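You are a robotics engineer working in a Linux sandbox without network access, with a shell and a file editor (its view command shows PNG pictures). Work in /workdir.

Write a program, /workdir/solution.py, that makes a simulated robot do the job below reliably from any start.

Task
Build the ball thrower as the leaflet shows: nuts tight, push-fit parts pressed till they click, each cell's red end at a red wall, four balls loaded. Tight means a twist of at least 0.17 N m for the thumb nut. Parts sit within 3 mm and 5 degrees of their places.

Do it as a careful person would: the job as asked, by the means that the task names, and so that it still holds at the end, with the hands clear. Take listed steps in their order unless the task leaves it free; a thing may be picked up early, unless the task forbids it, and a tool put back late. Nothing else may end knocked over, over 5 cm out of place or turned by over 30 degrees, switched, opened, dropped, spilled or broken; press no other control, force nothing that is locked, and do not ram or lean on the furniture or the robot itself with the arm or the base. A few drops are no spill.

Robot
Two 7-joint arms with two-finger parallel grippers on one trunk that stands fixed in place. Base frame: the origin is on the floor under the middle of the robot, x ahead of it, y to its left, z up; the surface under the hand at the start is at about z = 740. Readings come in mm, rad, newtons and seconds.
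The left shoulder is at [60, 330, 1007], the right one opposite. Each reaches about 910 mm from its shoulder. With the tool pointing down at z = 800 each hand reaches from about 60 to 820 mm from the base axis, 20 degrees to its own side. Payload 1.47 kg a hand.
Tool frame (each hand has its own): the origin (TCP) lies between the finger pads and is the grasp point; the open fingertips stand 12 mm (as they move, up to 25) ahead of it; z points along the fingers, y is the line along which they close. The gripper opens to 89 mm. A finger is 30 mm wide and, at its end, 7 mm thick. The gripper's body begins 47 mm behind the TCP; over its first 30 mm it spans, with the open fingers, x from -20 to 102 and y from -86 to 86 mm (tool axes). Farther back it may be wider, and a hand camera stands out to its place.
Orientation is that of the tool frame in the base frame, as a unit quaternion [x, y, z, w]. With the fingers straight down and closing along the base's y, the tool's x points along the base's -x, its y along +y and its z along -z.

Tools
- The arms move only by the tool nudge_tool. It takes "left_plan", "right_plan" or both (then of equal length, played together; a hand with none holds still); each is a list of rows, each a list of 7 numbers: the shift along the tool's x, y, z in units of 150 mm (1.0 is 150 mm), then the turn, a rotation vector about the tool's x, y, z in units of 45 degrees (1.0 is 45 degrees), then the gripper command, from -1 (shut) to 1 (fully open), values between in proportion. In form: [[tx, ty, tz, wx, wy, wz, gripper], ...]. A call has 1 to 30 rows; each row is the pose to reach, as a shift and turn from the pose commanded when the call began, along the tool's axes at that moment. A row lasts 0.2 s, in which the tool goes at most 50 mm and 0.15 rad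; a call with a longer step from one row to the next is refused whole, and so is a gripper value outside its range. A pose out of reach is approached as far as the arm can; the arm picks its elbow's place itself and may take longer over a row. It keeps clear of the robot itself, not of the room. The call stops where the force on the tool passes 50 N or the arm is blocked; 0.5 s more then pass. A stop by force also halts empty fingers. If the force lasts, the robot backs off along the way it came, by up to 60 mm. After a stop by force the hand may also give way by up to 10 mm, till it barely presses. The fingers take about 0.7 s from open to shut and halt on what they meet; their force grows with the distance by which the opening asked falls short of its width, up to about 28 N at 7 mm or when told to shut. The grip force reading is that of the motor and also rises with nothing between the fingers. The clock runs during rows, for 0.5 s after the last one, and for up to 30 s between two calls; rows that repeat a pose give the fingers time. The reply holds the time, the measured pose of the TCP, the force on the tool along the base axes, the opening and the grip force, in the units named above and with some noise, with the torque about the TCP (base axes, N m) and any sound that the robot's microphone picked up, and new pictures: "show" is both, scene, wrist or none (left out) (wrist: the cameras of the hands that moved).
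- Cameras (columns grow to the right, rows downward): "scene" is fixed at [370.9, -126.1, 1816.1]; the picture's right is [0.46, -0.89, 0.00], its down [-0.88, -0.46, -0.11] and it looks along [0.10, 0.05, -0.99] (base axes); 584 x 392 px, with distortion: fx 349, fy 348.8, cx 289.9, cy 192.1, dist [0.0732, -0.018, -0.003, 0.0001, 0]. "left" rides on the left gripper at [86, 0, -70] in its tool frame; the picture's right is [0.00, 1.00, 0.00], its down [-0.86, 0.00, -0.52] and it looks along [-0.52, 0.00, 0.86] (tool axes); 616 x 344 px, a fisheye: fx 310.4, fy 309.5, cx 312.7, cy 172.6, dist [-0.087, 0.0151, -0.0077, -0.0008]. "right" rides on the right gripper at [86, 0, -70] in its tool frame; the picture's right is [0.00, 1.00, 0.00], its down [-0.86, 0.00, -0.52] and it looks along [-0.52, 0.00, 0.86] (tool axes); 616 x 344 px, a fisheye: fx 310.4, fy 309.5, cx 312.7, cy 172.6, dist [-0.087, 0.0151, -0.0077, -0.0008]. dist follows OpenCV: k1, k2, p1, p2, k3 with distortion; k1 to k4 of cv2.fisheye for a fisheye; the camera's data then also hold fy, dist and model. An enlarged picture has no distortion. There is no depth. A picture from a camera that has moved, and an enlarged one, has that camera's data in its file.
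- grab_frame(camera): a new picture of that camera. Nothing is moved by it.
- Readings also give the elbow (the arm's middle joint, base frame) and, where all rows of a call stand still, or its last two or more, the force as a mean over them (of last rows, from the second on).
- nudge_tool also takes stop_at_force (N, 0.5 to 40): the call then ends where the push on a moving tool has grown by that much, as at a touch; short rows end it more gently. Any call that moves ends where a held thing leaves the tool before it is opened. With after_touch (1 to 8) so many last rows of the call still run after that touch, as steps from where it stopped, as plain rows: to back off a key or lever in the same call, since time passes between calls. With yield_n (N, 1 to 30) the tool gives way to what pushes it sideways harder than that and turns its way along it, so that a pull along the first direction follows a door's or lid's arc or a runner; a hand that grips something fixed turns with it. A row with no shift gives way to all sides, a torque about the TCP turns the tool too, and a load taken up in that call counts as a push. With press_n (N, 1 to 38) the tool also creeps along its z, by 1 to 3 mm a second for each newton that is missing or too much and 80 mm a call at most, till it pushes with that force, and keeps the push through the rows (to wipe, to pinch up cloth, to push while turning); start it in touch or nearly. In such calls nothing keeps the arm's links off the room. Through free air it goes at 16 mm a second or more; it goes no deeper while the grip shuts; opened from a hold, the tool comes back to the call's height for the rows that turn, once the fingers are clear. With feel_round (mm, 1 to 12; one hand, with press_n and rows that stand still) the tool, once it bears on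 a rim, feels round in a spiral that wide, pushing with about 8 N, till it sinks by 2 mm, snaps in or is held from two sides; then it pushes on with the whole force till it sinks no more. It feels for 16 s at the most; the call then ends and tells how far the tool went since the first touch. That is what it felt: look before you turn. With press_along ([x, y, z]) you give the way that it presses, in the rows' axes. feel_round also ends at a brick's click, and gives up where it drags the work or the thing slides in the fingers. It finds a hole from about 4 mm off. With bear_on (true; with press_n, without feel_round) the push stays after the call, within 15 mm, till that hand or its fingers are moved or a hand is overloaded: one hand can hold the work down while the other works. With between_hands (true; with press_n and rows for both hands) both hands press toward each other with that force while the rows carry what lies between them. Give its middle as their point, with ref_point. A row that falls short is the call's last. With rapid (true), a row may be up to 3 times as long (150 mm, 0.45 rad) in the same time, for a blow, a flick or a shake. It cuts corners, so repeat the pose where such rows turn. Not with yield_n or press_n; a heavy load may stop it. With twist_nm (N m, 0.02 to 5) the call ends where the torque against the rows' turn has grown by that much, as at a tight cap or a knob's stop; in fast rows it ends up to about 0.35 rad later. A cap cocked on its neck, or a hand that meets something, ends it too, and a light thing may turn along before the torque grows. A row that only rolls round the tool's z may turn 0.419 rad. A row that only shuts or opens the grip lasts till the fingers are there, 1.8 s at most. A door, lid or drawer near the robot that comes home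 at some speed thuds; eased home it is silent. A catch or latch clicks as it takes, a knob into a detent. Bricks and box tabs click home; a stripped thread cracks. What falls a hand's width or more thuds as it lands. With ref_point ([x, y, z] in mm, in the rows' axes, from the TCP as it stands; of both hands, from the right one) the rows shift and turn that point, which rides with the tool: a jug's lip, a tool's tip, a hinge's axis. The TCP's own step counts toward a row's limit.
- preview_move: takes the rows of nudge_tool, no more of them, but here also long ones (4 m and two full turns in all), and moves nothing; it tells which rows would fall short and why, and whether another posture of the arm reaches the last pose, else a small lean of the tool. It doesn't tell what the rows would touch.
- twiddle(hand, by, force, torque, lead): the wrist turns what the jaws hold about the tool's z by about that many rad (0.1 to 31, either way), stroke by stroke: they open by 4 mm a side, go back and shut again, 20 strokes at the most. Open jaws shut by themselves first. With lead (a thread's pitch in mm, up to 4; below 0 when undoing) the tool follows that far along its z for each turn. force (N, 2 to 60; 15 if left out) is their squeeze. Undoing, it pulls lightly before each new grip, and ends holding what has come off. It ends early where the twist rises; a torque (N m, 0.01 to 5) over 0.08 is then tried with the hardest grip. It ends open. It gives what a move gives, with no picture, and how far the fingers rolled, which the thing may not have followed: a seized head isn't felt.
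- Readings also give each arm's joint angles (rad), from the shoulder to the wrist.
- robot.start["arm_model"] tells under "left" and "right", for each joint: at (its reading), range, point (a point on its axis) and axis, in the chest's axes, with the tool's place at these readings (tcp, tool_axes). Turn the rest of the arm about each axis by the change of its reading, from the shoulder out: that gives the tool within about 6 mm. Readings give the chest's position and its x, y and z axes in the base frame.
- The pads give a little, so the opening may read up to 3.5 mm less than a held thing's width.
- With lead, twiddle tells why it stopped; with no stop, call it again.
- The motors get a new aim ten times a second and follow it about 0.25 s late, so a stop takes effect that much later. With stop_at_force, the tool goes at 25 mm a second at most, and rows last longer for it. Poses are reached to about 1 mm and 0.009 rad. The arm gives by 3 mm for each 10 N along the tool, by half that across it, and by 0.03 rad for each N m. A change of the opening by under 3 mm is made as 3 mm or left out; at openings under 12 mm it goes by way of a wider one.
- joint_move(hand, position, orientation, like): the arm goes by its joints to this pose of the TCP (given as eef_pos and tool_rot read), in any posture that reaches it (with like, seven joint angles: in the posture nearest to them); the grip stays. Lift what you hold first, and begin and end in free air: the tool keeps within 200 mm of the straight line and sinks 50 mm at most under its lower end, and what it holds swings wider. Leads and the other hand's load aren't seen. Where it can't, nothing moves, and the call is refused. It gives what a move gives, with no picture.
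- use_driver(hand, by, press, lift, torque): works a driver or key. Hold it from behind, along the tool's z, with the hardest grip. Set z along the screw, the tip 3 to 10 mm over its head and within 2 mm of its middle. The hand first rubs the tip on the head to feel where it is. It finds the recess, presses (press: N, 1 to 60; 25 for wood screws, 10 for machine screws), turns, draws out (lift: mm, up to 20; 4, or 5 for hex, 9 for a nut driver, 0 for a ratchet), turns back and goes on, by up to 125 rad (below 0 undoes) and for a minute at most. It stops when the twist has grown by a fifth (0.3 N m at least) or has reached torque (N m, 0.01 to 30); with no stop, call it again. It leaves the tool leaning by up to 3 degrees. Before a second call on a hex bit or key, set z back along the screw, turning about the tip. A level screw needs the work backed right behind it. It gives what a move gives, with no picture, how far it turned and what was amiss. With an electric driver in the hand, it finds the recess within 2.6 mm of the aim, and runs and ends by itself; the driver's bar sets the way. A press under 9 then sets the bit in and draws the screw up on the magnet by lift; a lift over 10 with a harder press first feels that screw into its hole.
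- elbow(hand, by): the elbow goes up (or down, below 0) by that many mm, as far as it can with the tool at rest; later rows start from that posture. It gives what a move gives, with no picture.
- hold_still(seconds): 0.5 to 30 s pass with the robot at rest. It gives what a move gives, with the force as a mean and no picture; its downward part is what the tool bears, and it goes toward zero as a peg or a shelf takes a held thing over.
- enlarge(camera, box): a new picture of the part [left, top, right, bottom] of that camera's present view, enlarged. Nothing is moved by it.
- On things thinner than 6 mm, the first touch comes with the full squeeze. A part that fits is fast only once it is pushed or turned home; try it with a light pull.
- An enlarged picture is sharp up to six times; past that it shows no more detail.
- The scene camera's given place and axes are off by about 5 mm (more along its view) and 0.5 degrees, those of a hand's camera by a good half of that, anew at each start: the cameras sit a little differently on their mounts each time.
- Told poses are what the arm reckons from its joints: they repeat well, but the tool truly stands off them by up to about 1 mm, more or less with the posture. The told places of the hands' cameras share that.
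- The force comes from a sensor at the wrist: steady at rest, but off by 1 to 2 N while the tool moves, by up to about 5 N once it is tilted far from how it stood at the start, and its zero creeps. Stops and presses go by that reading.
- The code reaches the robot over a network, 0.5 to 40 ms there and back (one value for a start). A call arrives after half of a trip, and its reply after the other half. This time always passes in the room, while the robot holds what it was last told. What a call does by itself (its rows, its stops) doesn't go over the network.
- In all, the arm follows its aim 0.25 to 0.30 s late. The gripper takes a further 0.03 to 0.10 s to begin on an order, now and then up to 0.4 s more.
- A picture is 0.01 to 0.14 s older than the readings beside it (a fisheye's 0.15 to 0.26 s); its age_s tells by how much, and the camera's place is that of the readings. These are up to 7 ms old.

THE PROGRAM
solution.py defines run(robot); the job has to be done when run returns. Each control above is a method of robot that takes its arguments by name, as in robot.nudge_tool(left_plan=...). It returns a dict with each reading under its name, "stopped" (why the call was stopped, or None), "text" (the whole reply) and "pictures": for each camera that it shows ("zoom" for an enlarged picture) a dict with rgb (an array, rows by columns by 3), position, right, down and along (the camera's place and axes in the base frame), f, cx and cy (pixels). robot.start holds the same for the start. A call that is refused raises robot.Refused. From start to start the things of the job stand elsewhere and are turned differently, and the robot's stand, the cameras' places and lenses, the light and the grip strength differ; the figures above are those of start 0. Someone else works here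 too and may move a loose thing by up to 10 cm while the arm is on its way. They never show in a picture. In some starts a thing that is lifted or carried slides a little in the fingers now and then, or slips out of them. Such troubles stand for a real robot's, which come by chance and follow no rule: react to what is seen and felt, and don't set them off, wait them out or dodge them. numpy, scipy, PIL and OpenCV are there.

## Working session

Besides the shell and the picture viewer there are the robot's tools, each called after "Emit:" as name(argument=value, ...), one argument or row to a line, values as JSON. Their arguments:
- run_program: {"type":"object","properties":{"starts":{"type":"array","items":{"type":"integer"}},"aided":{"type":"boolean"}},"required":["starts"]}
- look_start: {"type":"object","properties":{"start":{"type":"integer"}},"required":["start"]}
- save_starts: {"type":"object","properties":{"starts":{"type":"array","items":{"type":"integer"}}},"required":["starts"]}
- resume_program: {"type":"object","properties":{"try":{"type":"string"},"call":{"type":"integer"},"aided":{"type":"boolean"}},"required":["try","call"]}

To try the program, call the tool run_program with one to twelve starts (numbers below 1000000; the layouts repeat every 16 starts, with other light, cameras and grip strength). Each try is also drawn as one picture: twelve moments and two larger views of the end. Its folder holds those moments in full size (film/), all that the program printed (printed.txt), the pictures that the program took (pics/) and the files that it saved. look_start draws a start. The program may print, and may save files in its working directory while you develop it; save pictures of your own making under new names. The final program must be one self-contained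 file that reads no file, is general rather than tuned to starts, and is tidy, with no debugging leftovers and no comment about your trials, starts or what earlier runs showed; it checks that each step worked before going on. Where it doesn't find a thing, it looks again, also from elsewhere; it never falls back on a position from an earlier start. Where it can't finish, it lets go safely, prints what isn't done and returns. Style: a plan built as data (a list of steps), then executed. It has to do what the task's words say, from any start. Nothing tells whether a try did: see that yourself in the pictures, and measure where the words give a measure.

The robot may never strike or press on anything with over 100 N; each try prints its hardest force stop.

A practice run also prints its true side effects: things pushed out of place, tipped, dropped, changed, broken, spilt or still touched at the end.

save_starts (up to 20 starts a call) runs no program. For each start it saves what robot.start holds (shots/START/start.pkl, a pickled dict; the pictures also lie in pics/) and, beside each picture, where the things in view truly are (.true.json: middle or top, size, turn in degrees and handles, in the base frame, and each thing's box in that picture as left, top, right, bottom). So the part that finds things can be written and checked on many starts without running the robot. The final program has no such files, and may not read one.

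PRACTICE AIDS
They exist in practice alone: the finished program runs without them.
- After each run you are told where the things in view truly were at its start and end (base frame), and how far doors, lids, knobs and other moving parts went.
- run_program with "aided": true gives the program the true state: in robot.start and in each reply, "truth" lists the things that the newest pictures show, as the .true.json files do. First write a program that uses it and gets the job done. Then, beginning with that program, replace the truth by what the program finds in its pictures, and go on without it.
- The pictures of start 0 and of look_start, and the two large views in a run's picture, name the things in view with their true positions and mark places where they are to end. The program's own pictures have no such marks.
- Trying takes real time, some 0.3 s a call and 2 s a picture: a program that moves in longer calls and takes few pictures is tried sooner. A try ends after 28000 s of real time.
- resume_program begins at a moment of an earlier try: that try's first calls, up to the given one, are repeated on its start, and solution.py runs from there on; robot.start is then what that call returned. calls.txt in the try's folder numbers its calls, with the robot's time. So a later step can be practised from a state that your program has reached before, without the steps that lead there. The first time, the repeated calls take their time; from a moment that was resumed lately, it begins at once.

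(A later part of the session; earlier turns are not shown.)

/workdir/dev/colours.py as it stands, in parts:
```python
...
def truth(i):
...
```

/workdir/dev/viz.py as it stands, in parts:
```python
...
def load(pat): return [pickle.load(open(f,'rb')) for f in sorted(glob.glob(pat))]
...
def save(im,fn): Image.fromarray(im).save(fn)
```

View /tmp/leafs.png

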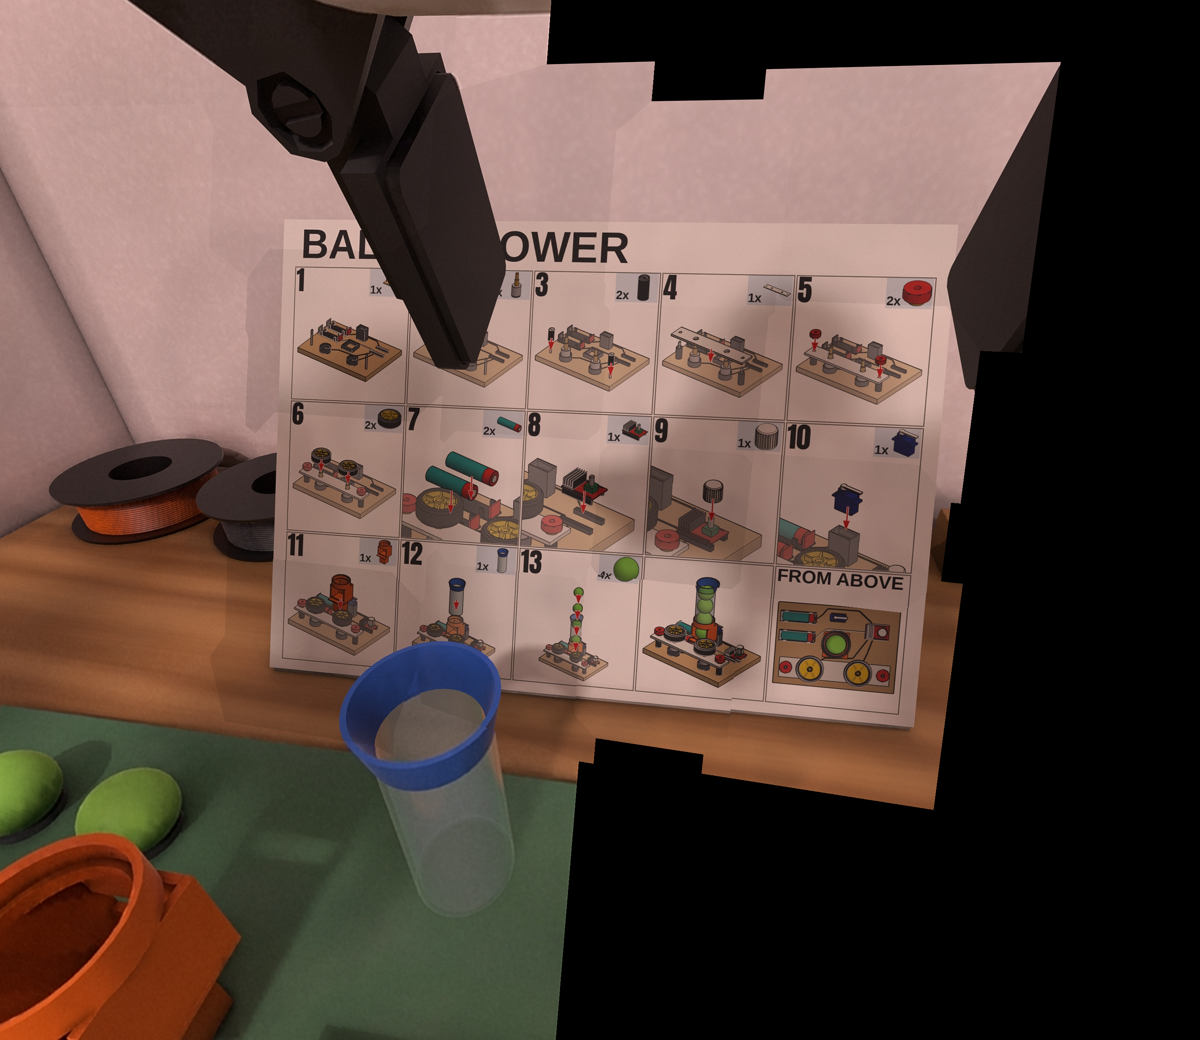

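View /tmp/leaf.png

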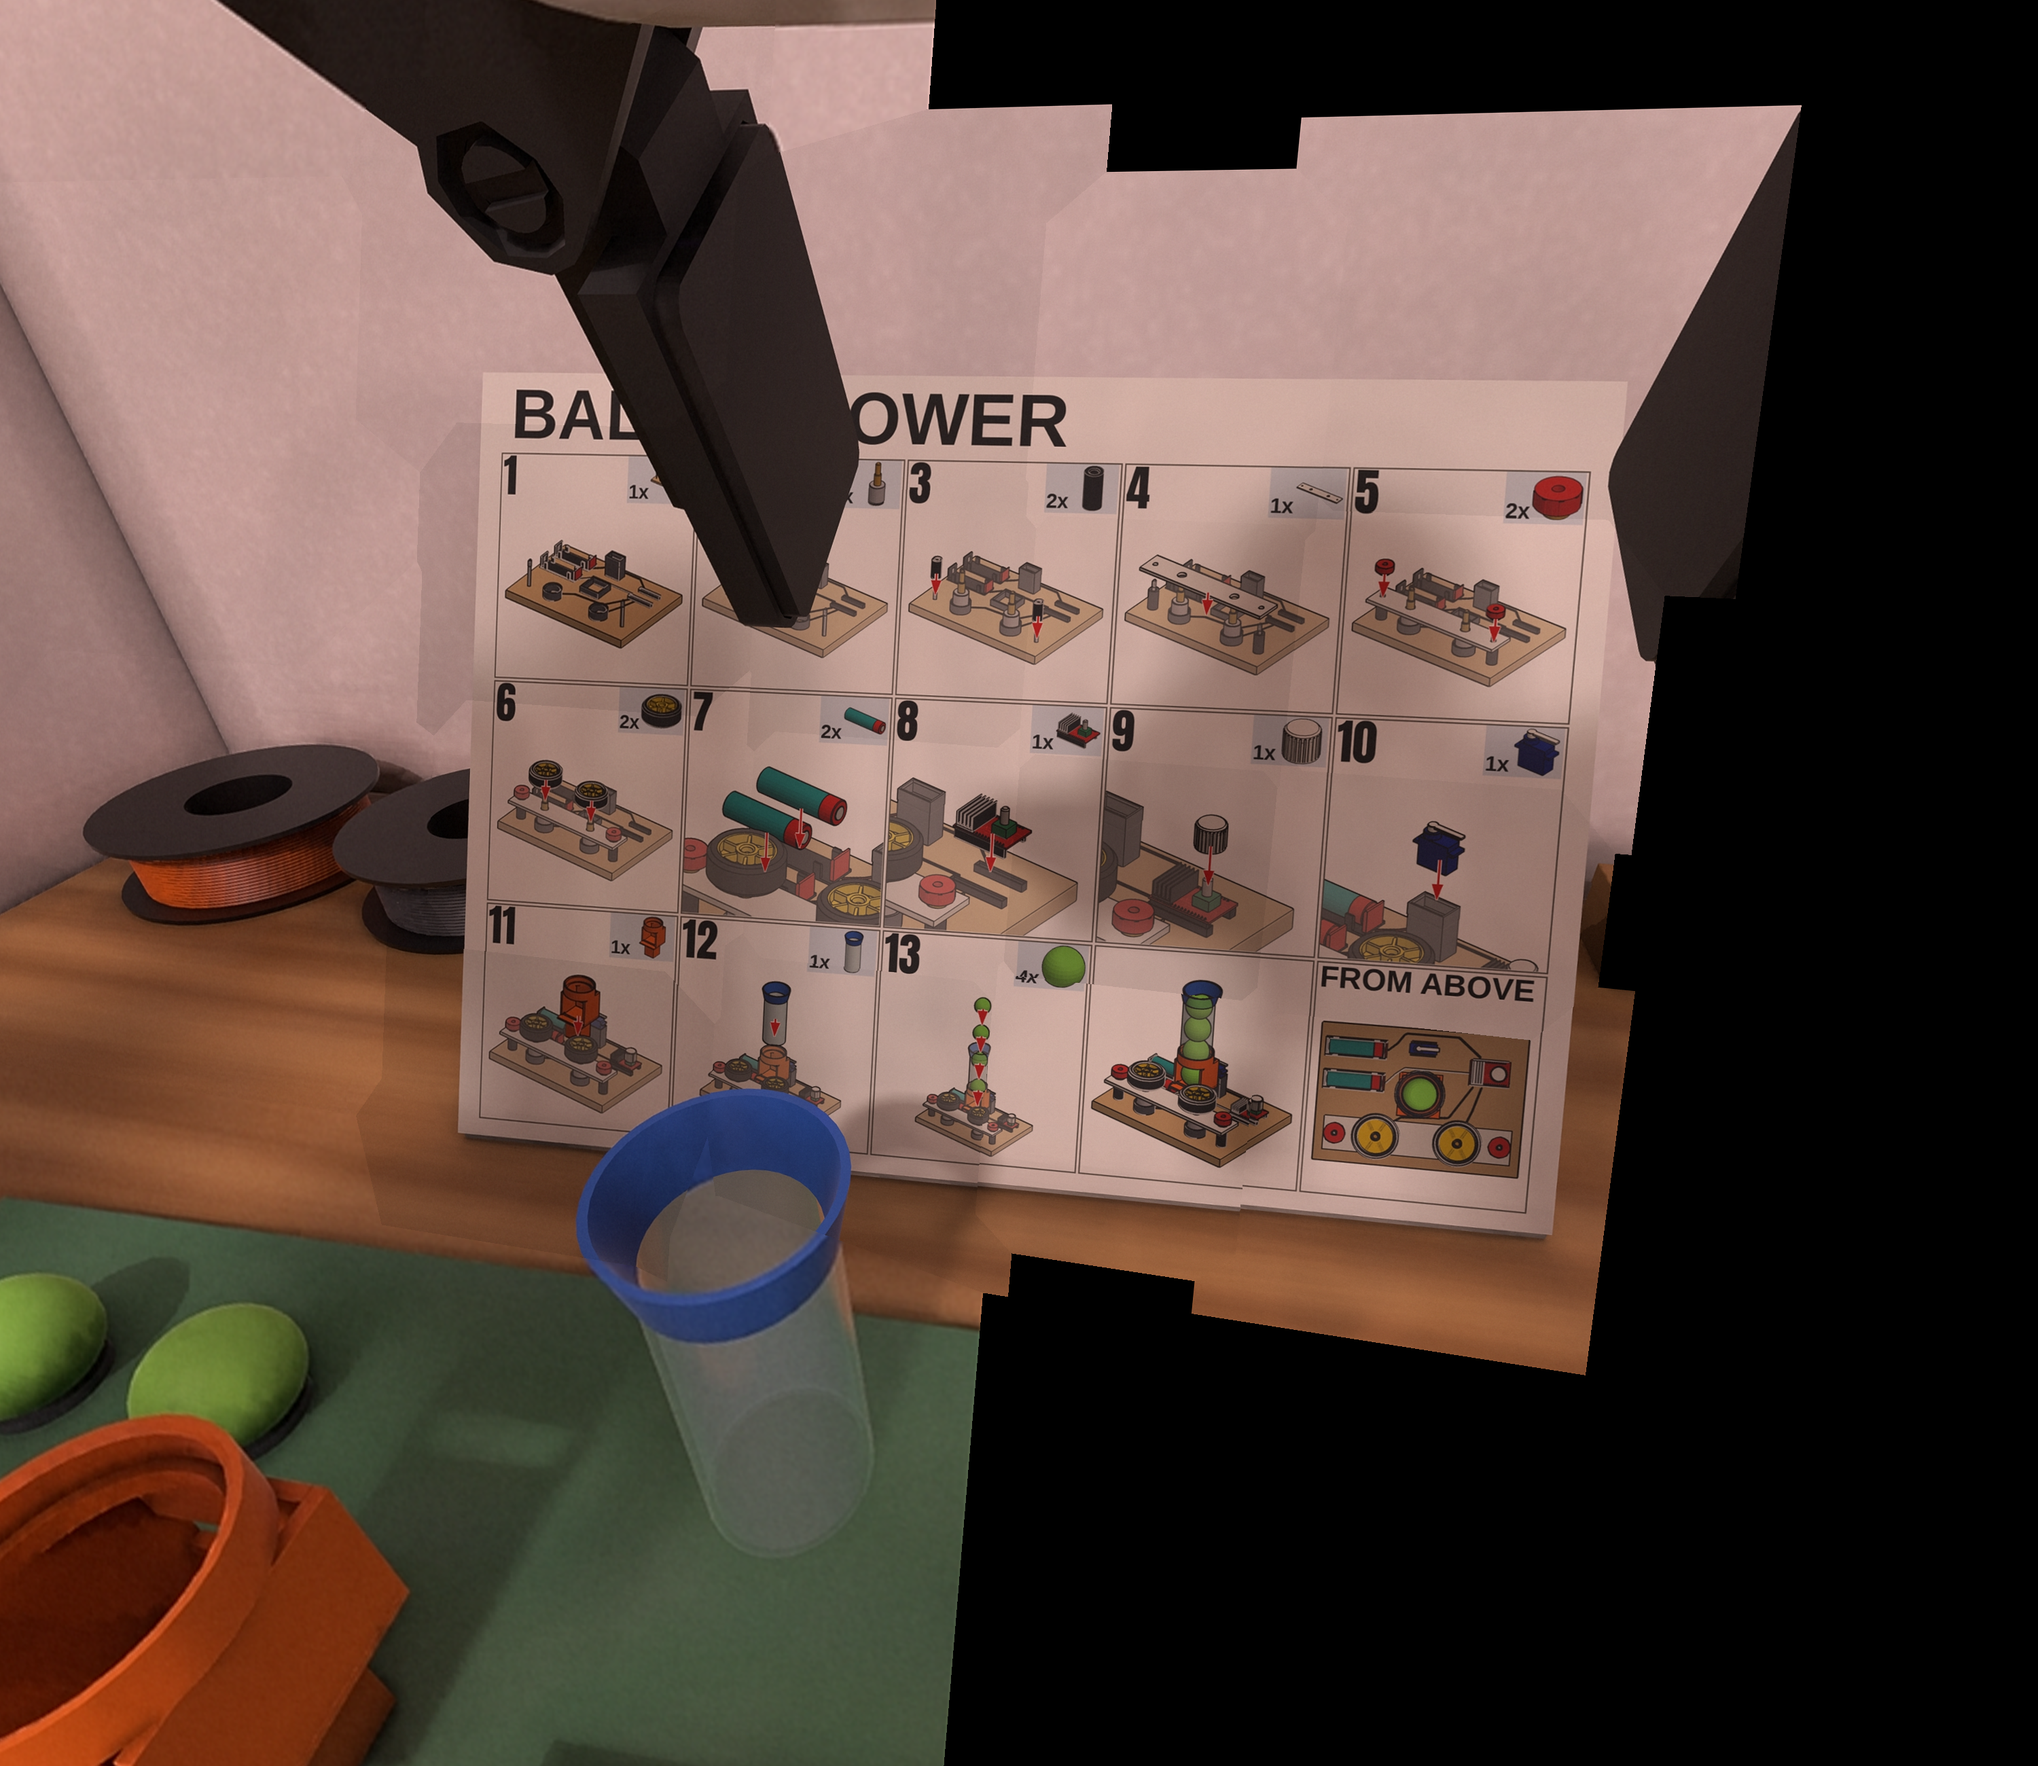

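View /tmp/b0.png

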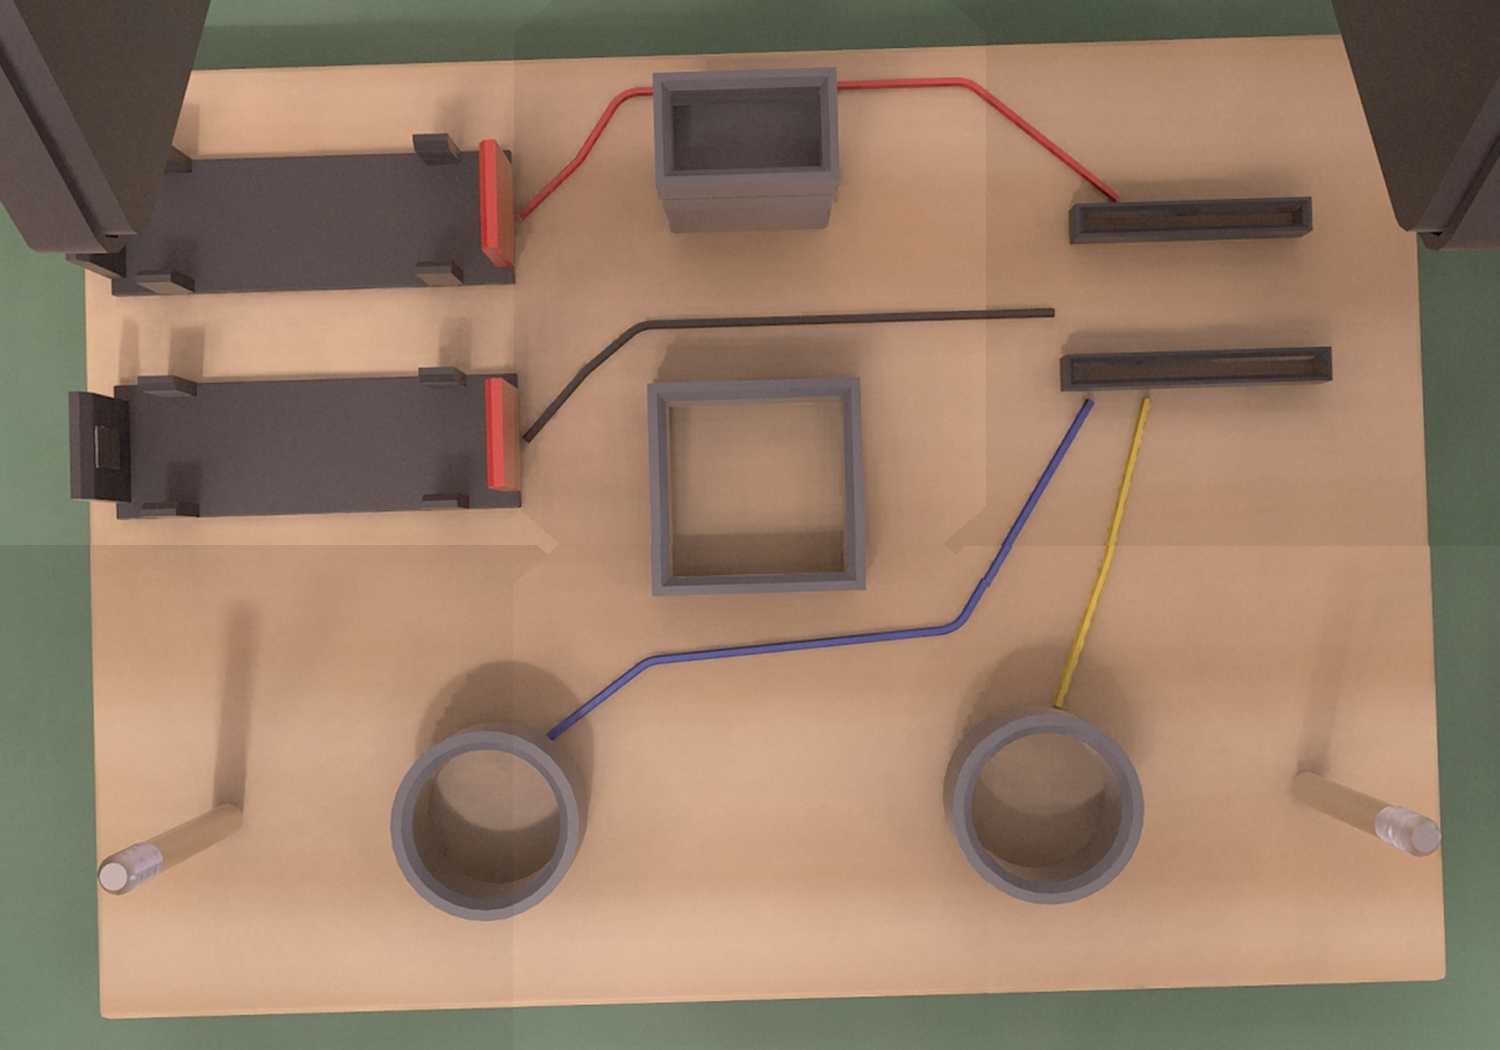

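```bash
cd /workdir && python3 - <<'E'
from PIL import Image
import numpy as np
for g,fs in (('L',['l0','l1','l2','l3']),('R',['r0','r1','r2','r3'])):
    ims=[Image.open(f'/tmp/{f}.png').convert('RGB') for f in fs]; print([i.size for i in ims])
    ims=[np.array(i.resize((900,int(900*i.size[1]/i.size[0])))) for i in ims]
    h=max(i.shape[0] for i in ims); ims=[np.pad(i,((0,h-i.shape[0]),(0,0),(0,0))) for i in ims]
    Image.fromarray(np.vstack([np.hstack(ims[:2]),np.hstack(ims[2:])])).save(f'/tmp/sheet{g}.png')
E
```

```text
[(1400, 1300), (1400, 1300), (1400, 1300), (1400, 1300)]
[(1400, 1200), (1400, 1200), (1400, 1200), (1400, 1200)]
```

View /tmp/sheetL.png

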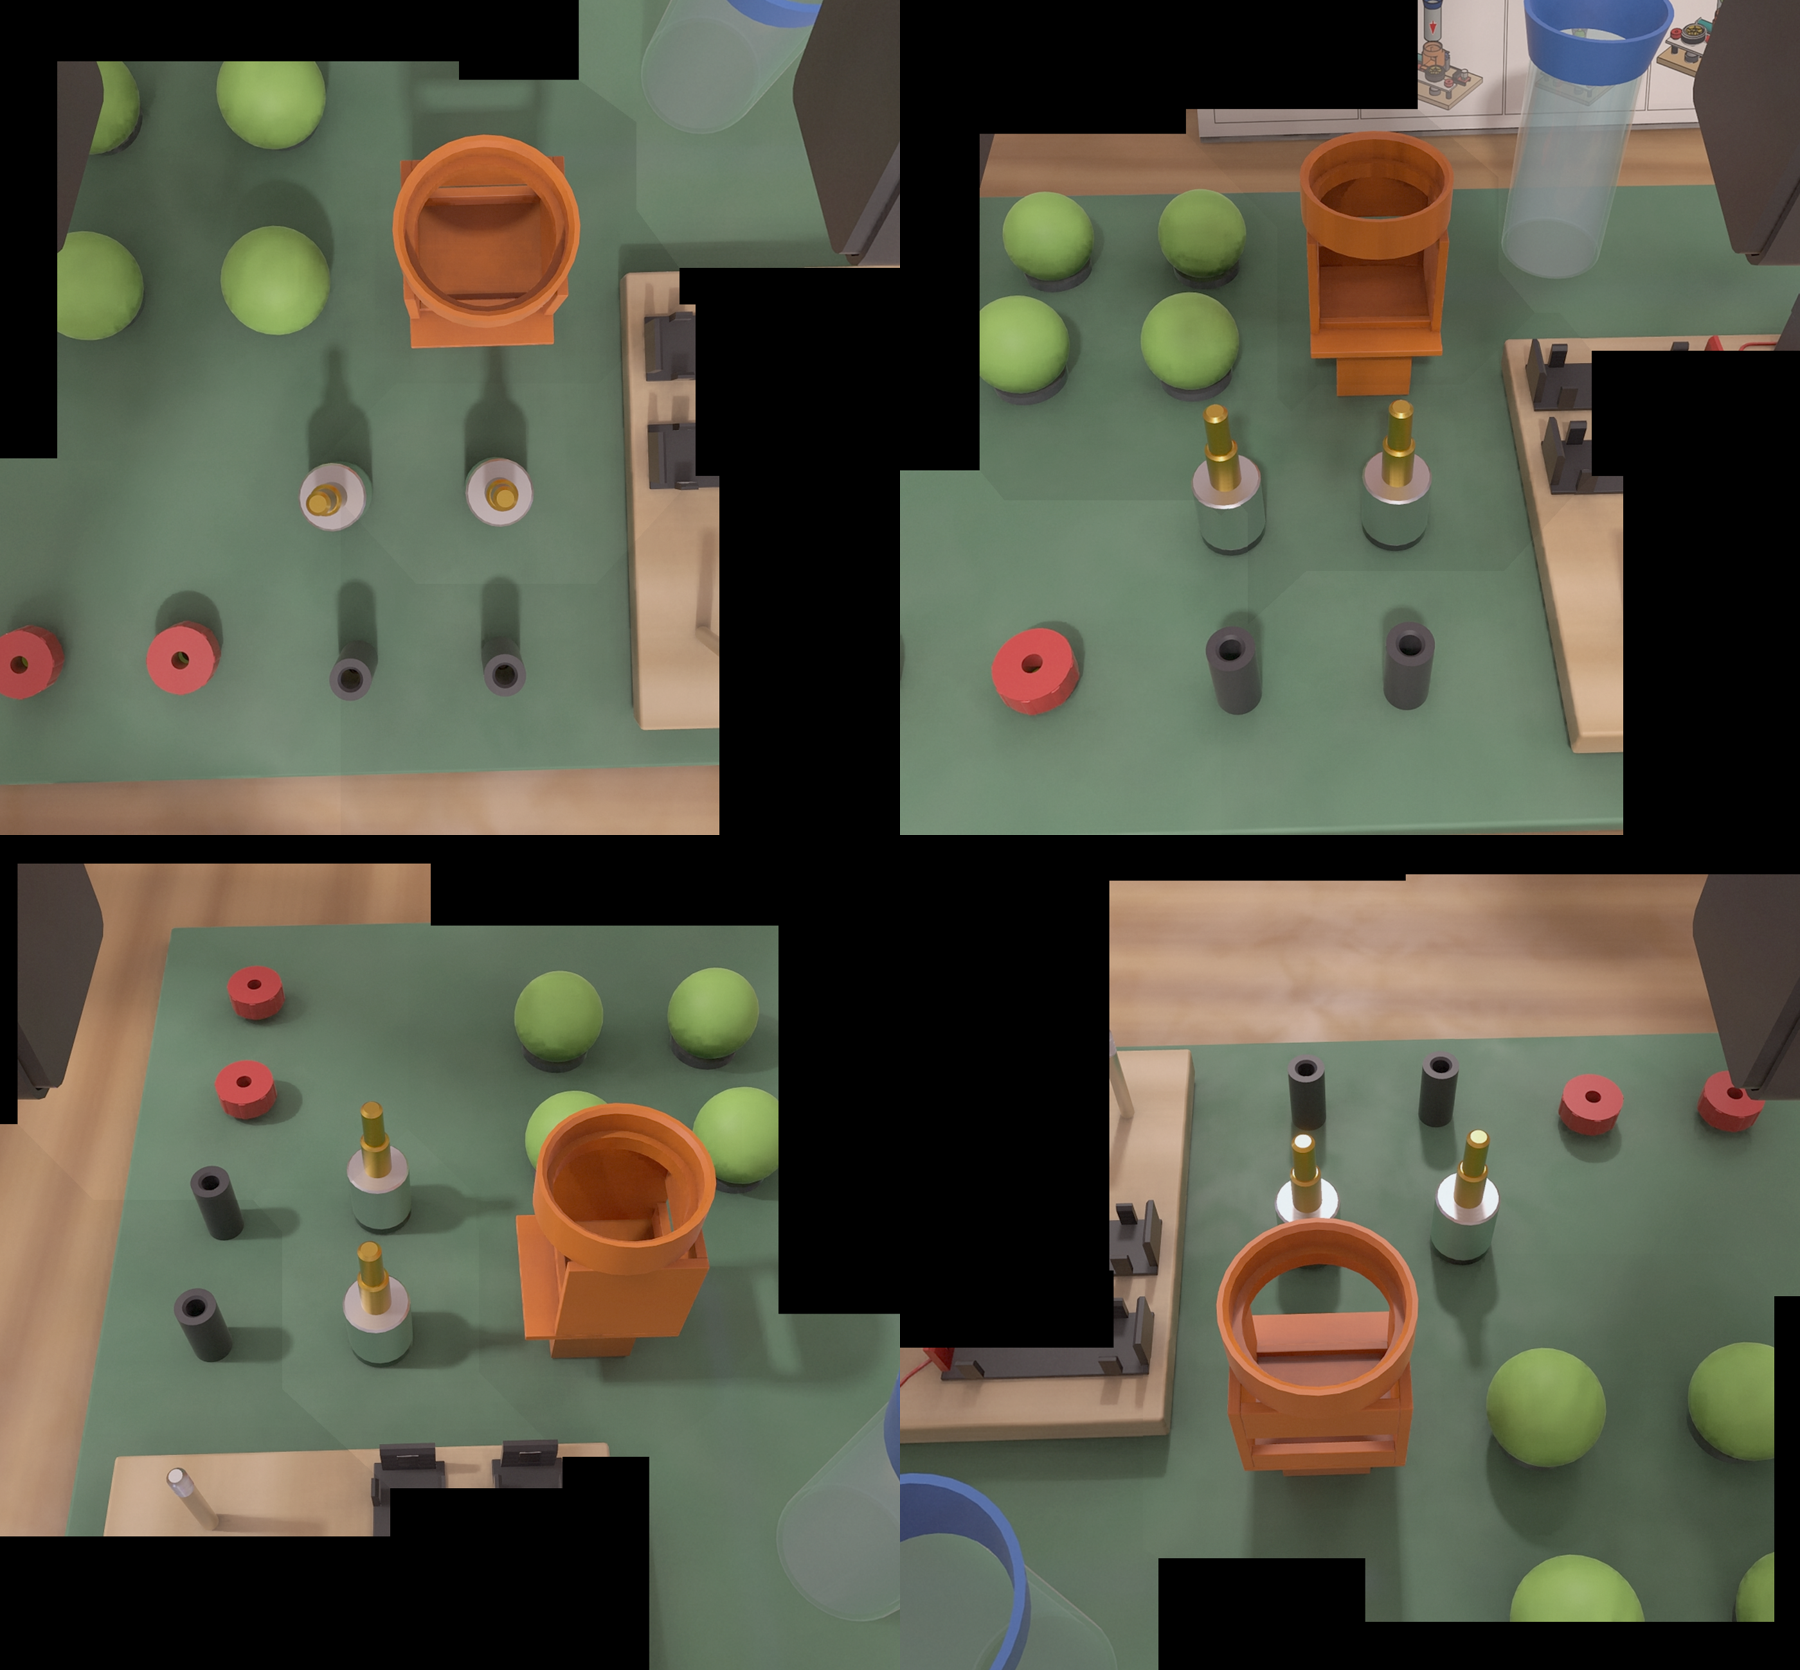

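View /tmp/sheetR.png

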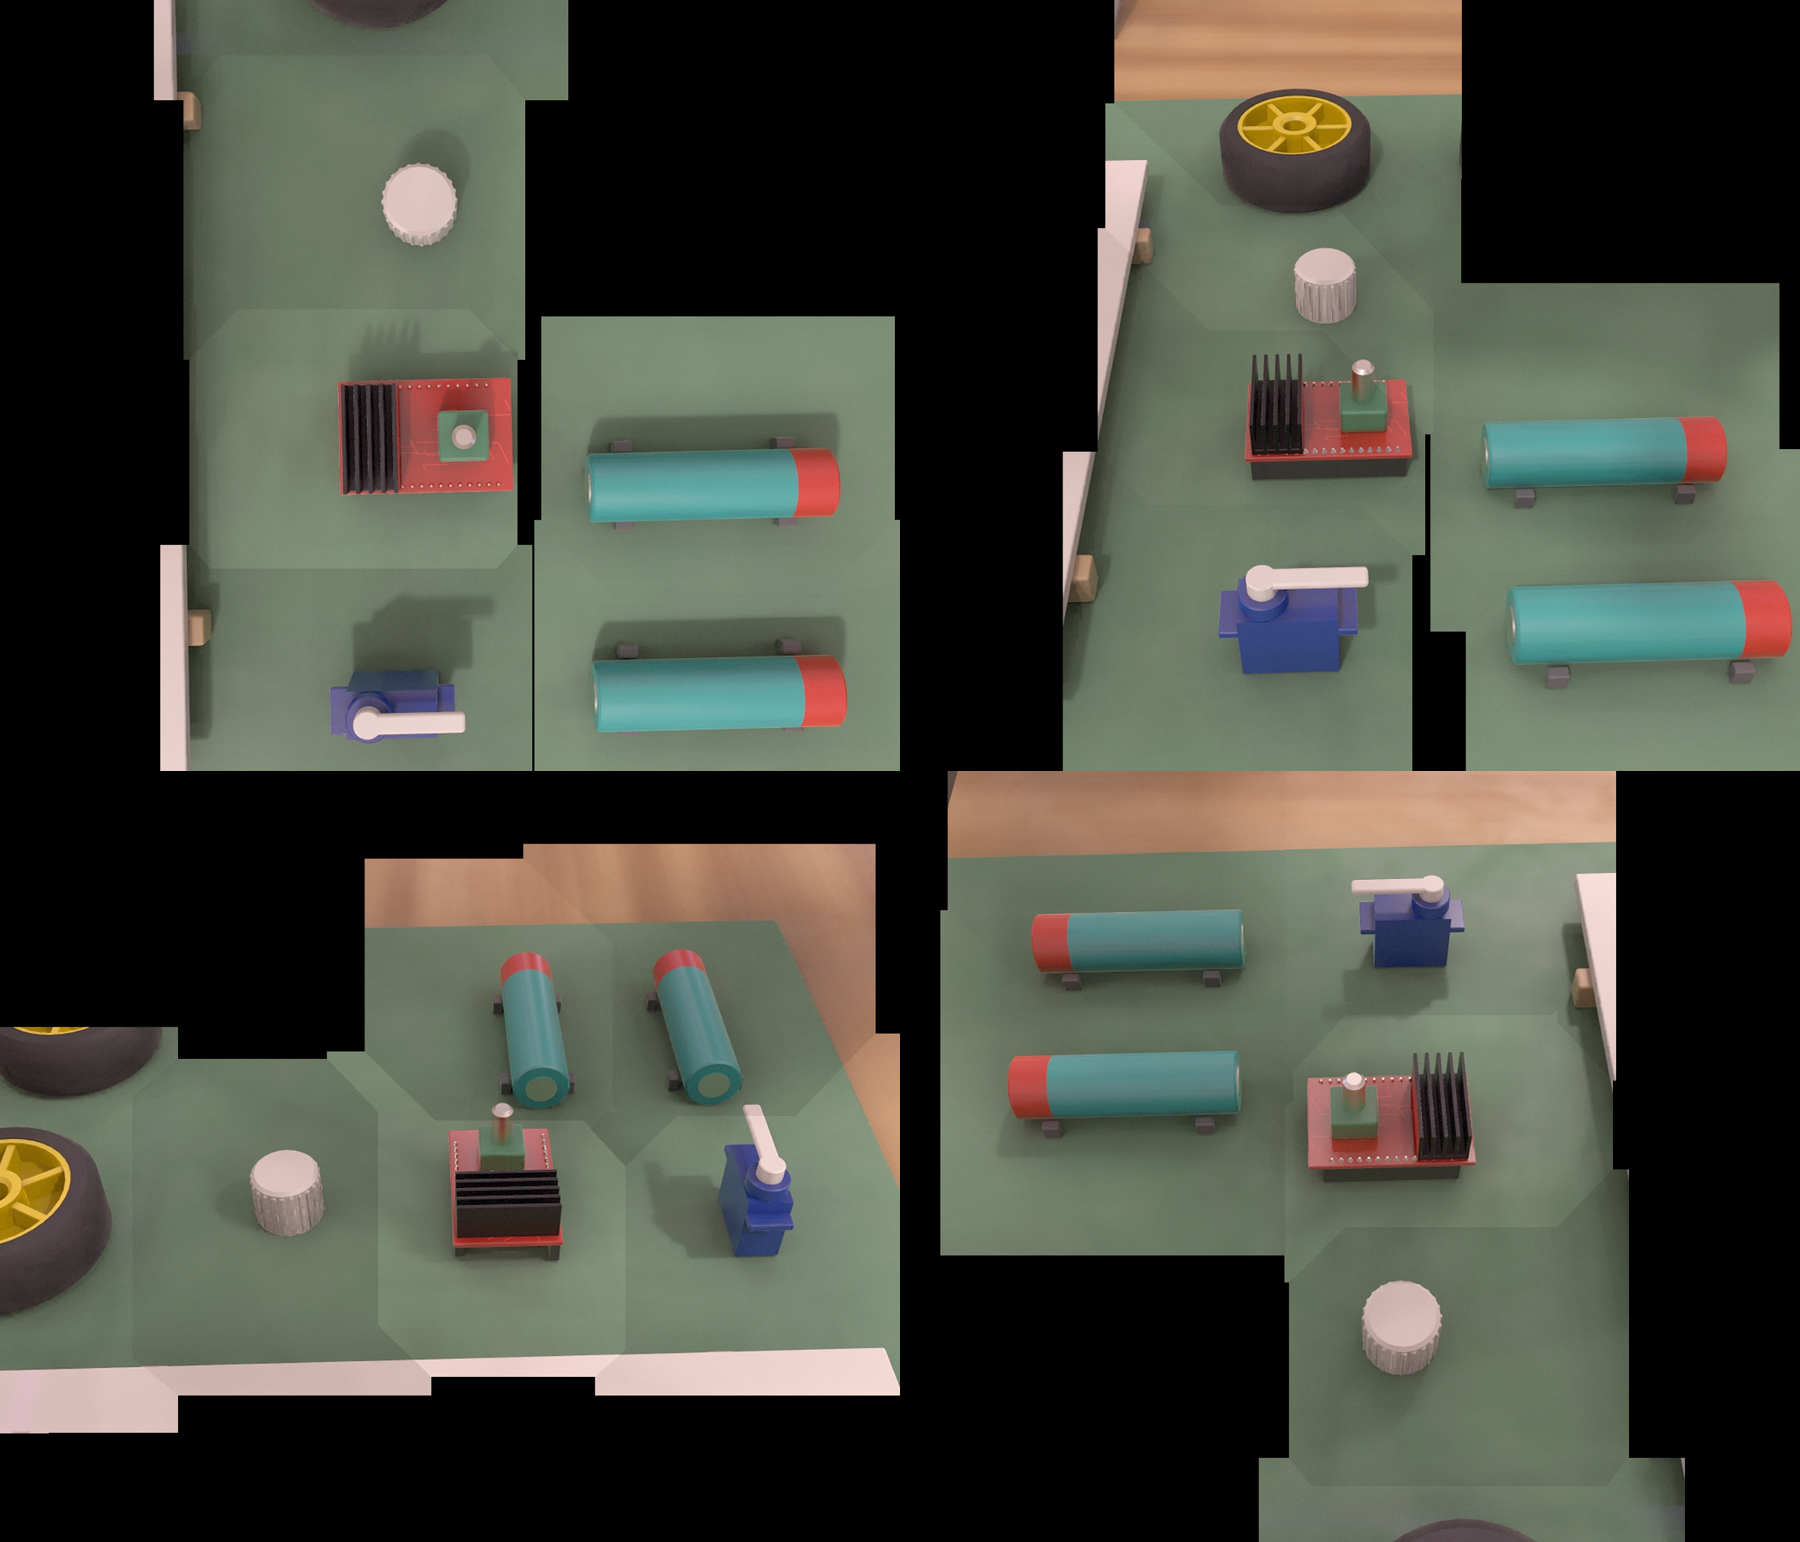

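```bash
cd /workdir/dev && cat > reach.py <<'E'
from colours import *
np.set_printoptions(precision=0,suppress=True,linewidth=250)
S={'L':np.array([60,330.]),'R':np.array([60,-330.])}
pts=dict(studR=(96,-50),studL=(-96,-50),cupR=(47.5,-50),cupL=(-47.5,-50),cell16=(-78,16),cell56=(-78,56),board=(78,38),servo=(0,61.5),feed=(0,6),tube=(-86,164),ball=(-250,155),wheel=(245,155),wheel2=(335,155),feedp=(-175,84.5))
print('   base           ',' '.join(k.rjust(8) for k in pts))
for i in range(16):
    O=truth(i)[0][1]; d=pickle.load(open(f'/workdir/shots/{i}/start.pkl','rb'))
    print('%2d %4.0f %4.0f %5.1f'%(i,*O.p[:2],O.heading),' '.join('%3.0f/%3.0f '%tuple(np.linalg.norm(O((*p,0))[:2]-S[s]) for s in 'LR') for p in pts.values()), d['pictures']['scene']['position'], d['left_eef_pos'], d['right_eef_pos'])
E
python3 reach.py; python3 - <<'E'
from PIL import Image
import numpy as np
ims=[np.array(Image.open(f'/workdir/shots/{i}/pics/000_scene.png').convert('RGB')) for i in range(16)]
print({i.shape for i in ims})
h=max(i.shape[0] for i in ims); w=max(i.shape[1] for i in ims)
ims=[np.pad(i,((0,h-i.shape[0]),(0,w-i.shape[1]),(0,0))) for i in ims]
Image.fromarray(np.vstack([np.hstack(ims[i:i+4]) for i in range(0,16,4)])).resize((2000,int(2000*h/w))).save('/tmp/o.png')
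E
```

```text
   base               studR    studL     cupR     cupL   cell16   cell56    board    servo     feed     tube     ball    wheel   wheel2    feedp
 0  514  -47 -88.3 625/447  491/551  588/468  521/520  555/591  588/624  671/536  638/589  595/540  679/720  614/807  872/618  940/621  569/705  [ 371. -126. 1816.] [365.1, 141.1, 1083.6] [417.0, -201.0, 1076.3]
 1  606   25 -89.7 638/560  538/670  609/584  559/638  606/709  643/741  699/647  680/704  631/656  742/836  702/926  891/711  950/703  643/823  [ 423. -566. 1644.] [260.1, 545.0, 1013.1] [424.4, -185.3, 1079.9]
 2  520   28 -91.5 569/485  461/614  537/514  483/579  528/647  565/676  625/569  603/632  555/588  664/765  624/867  821/618  882/606  564/764  [ 147. -651. 1380.] [427.6, 177.7, 1068.8] [442.5, -133.2, 992.7]
 3  541   -1 -96.8 594/484  499/617  566/514  518/580  567/648  605/677  656/566  639/630  589/587  706/764  672/868  848/610  905/596  609/765  [ 394. -348. 1751.] [434.5, 158.8, 1023.2] [423.4, -185.9, 1005.7]
 4  612  -89 -86.4 726/528  594/598  690/540  624/575  658/648  691/684  774/617  741/660  698/608  780/786  709/853  974/722  1040/733  669/754  [ 386. -643. 1599.] [446.5, 123.1, 1046.2] [394.9, -241.2, 1099.7]
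 5  561  156 -88.5 528/597  455/734  504/629  468/697  524/764  563/792  596/678  588/744  536/702  668/878  654/985  782/706  835/683  581/882  [ 229. -349. 1699.] [209.1, 583.0, 1076.0] [517.7, -51.9, 1028.5]
 6  522  -91 -89.6 662/437  524/530  624/454  556/501  588/573  621/607  707/526  672/576  629/526  709/705  638/787  908/619  976/626  598/685  [ 217. -472. 2082.] [447.5, 117.2, 1038.0] [403.5, -224.9, 1055.9]
 7  613   21 -93.6 639/560  551/679  612/587  568/646  619/716  657/747  704/646  689/706  639/660  759/839  727/934  892/699  948/687  663/831  [ 318. -731. 1353.] [416.0, 203.3, 1072.0] [434.7, -158.6, 1036.2]
 8  612  104 -91.7 593/604  521/733  570/633  534/698  589/766  628/796  662/687  654/750  602/707  733/884  715/986  846/724  897/703  644/883  [ 342. -433. 1591.] [407.8, 219.1, 1085.2] [388.6, -46.7, 1085.7]
 9  597   17 -84.3 646/555  527/648  613/574  553/620  593/692  628/726  699/643  672/695  626/645  723/825  668/904  897/725  961/725  618/803  [ 160. -423. 1562.] [465.0, 264.6, 1024.7] [427.0, -178.8, 1001.8]
10  588   26 -89.7 624/544  521/657  594/569  542/625  589/696  626/727  683/631  663/689  614/642  725/821  684/913  877/694  936/685  625/810  [ 292. -632. 1470.] [399.3, 233.5, 1099.1] [380.7, -91.1, 1072.4]
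11  522  -74 -87.9 651/445  513/538  614/463  545/509  576/581  609/615  696/534  660/584  618/534  697/713  626/794  897/626  966/633  586/693  [ 290. -802. 1398.] [368.5, 132.5, 1094.0] [418.6, -196.1, 1044.4]
12  612  -86 -92.1 713/521  597/610  681/538  623/583  664/655  699/690  768/610  742/659  696/609  794/789  736/867  965/698  1027/701  688/766  [ 200. -715. 1505.] [294.0, 507.7, 994.6] [358.5, -157.5, 1091.1]
13  652   33 -93.9 662/600  583/717  638/626  598/685  652/755  690/786  730/686  719/745  668/699  793/878  766/972  915/738  967/724  700/870  [ 400. -725. 1361.] [391.7, 245.7, 1090.4] [426.0, -182.8, 1006.5]
14  567   91 -92.9 561/558  483/695  536/590  497/658  551/725  590/753  628/640  618/705  566/663  694/839  675/946  814/671  868/649  604/843  [ 405. -137. 1791.] [401.2, 230.6, 1089.5] [451.5, -101.2, 998.5]
15  538   10 -95.2 587/488  489/620  558/518  509/584  557/651  595/680  648/571  630/635  581/591  695/768  661/872  840/616  899/602  598/769  [    9. -1146.  2009.] [410.3, 214.1, 1068.9] [372.5, -119.7, 1099.5]
{(392, 584, 3)}
```

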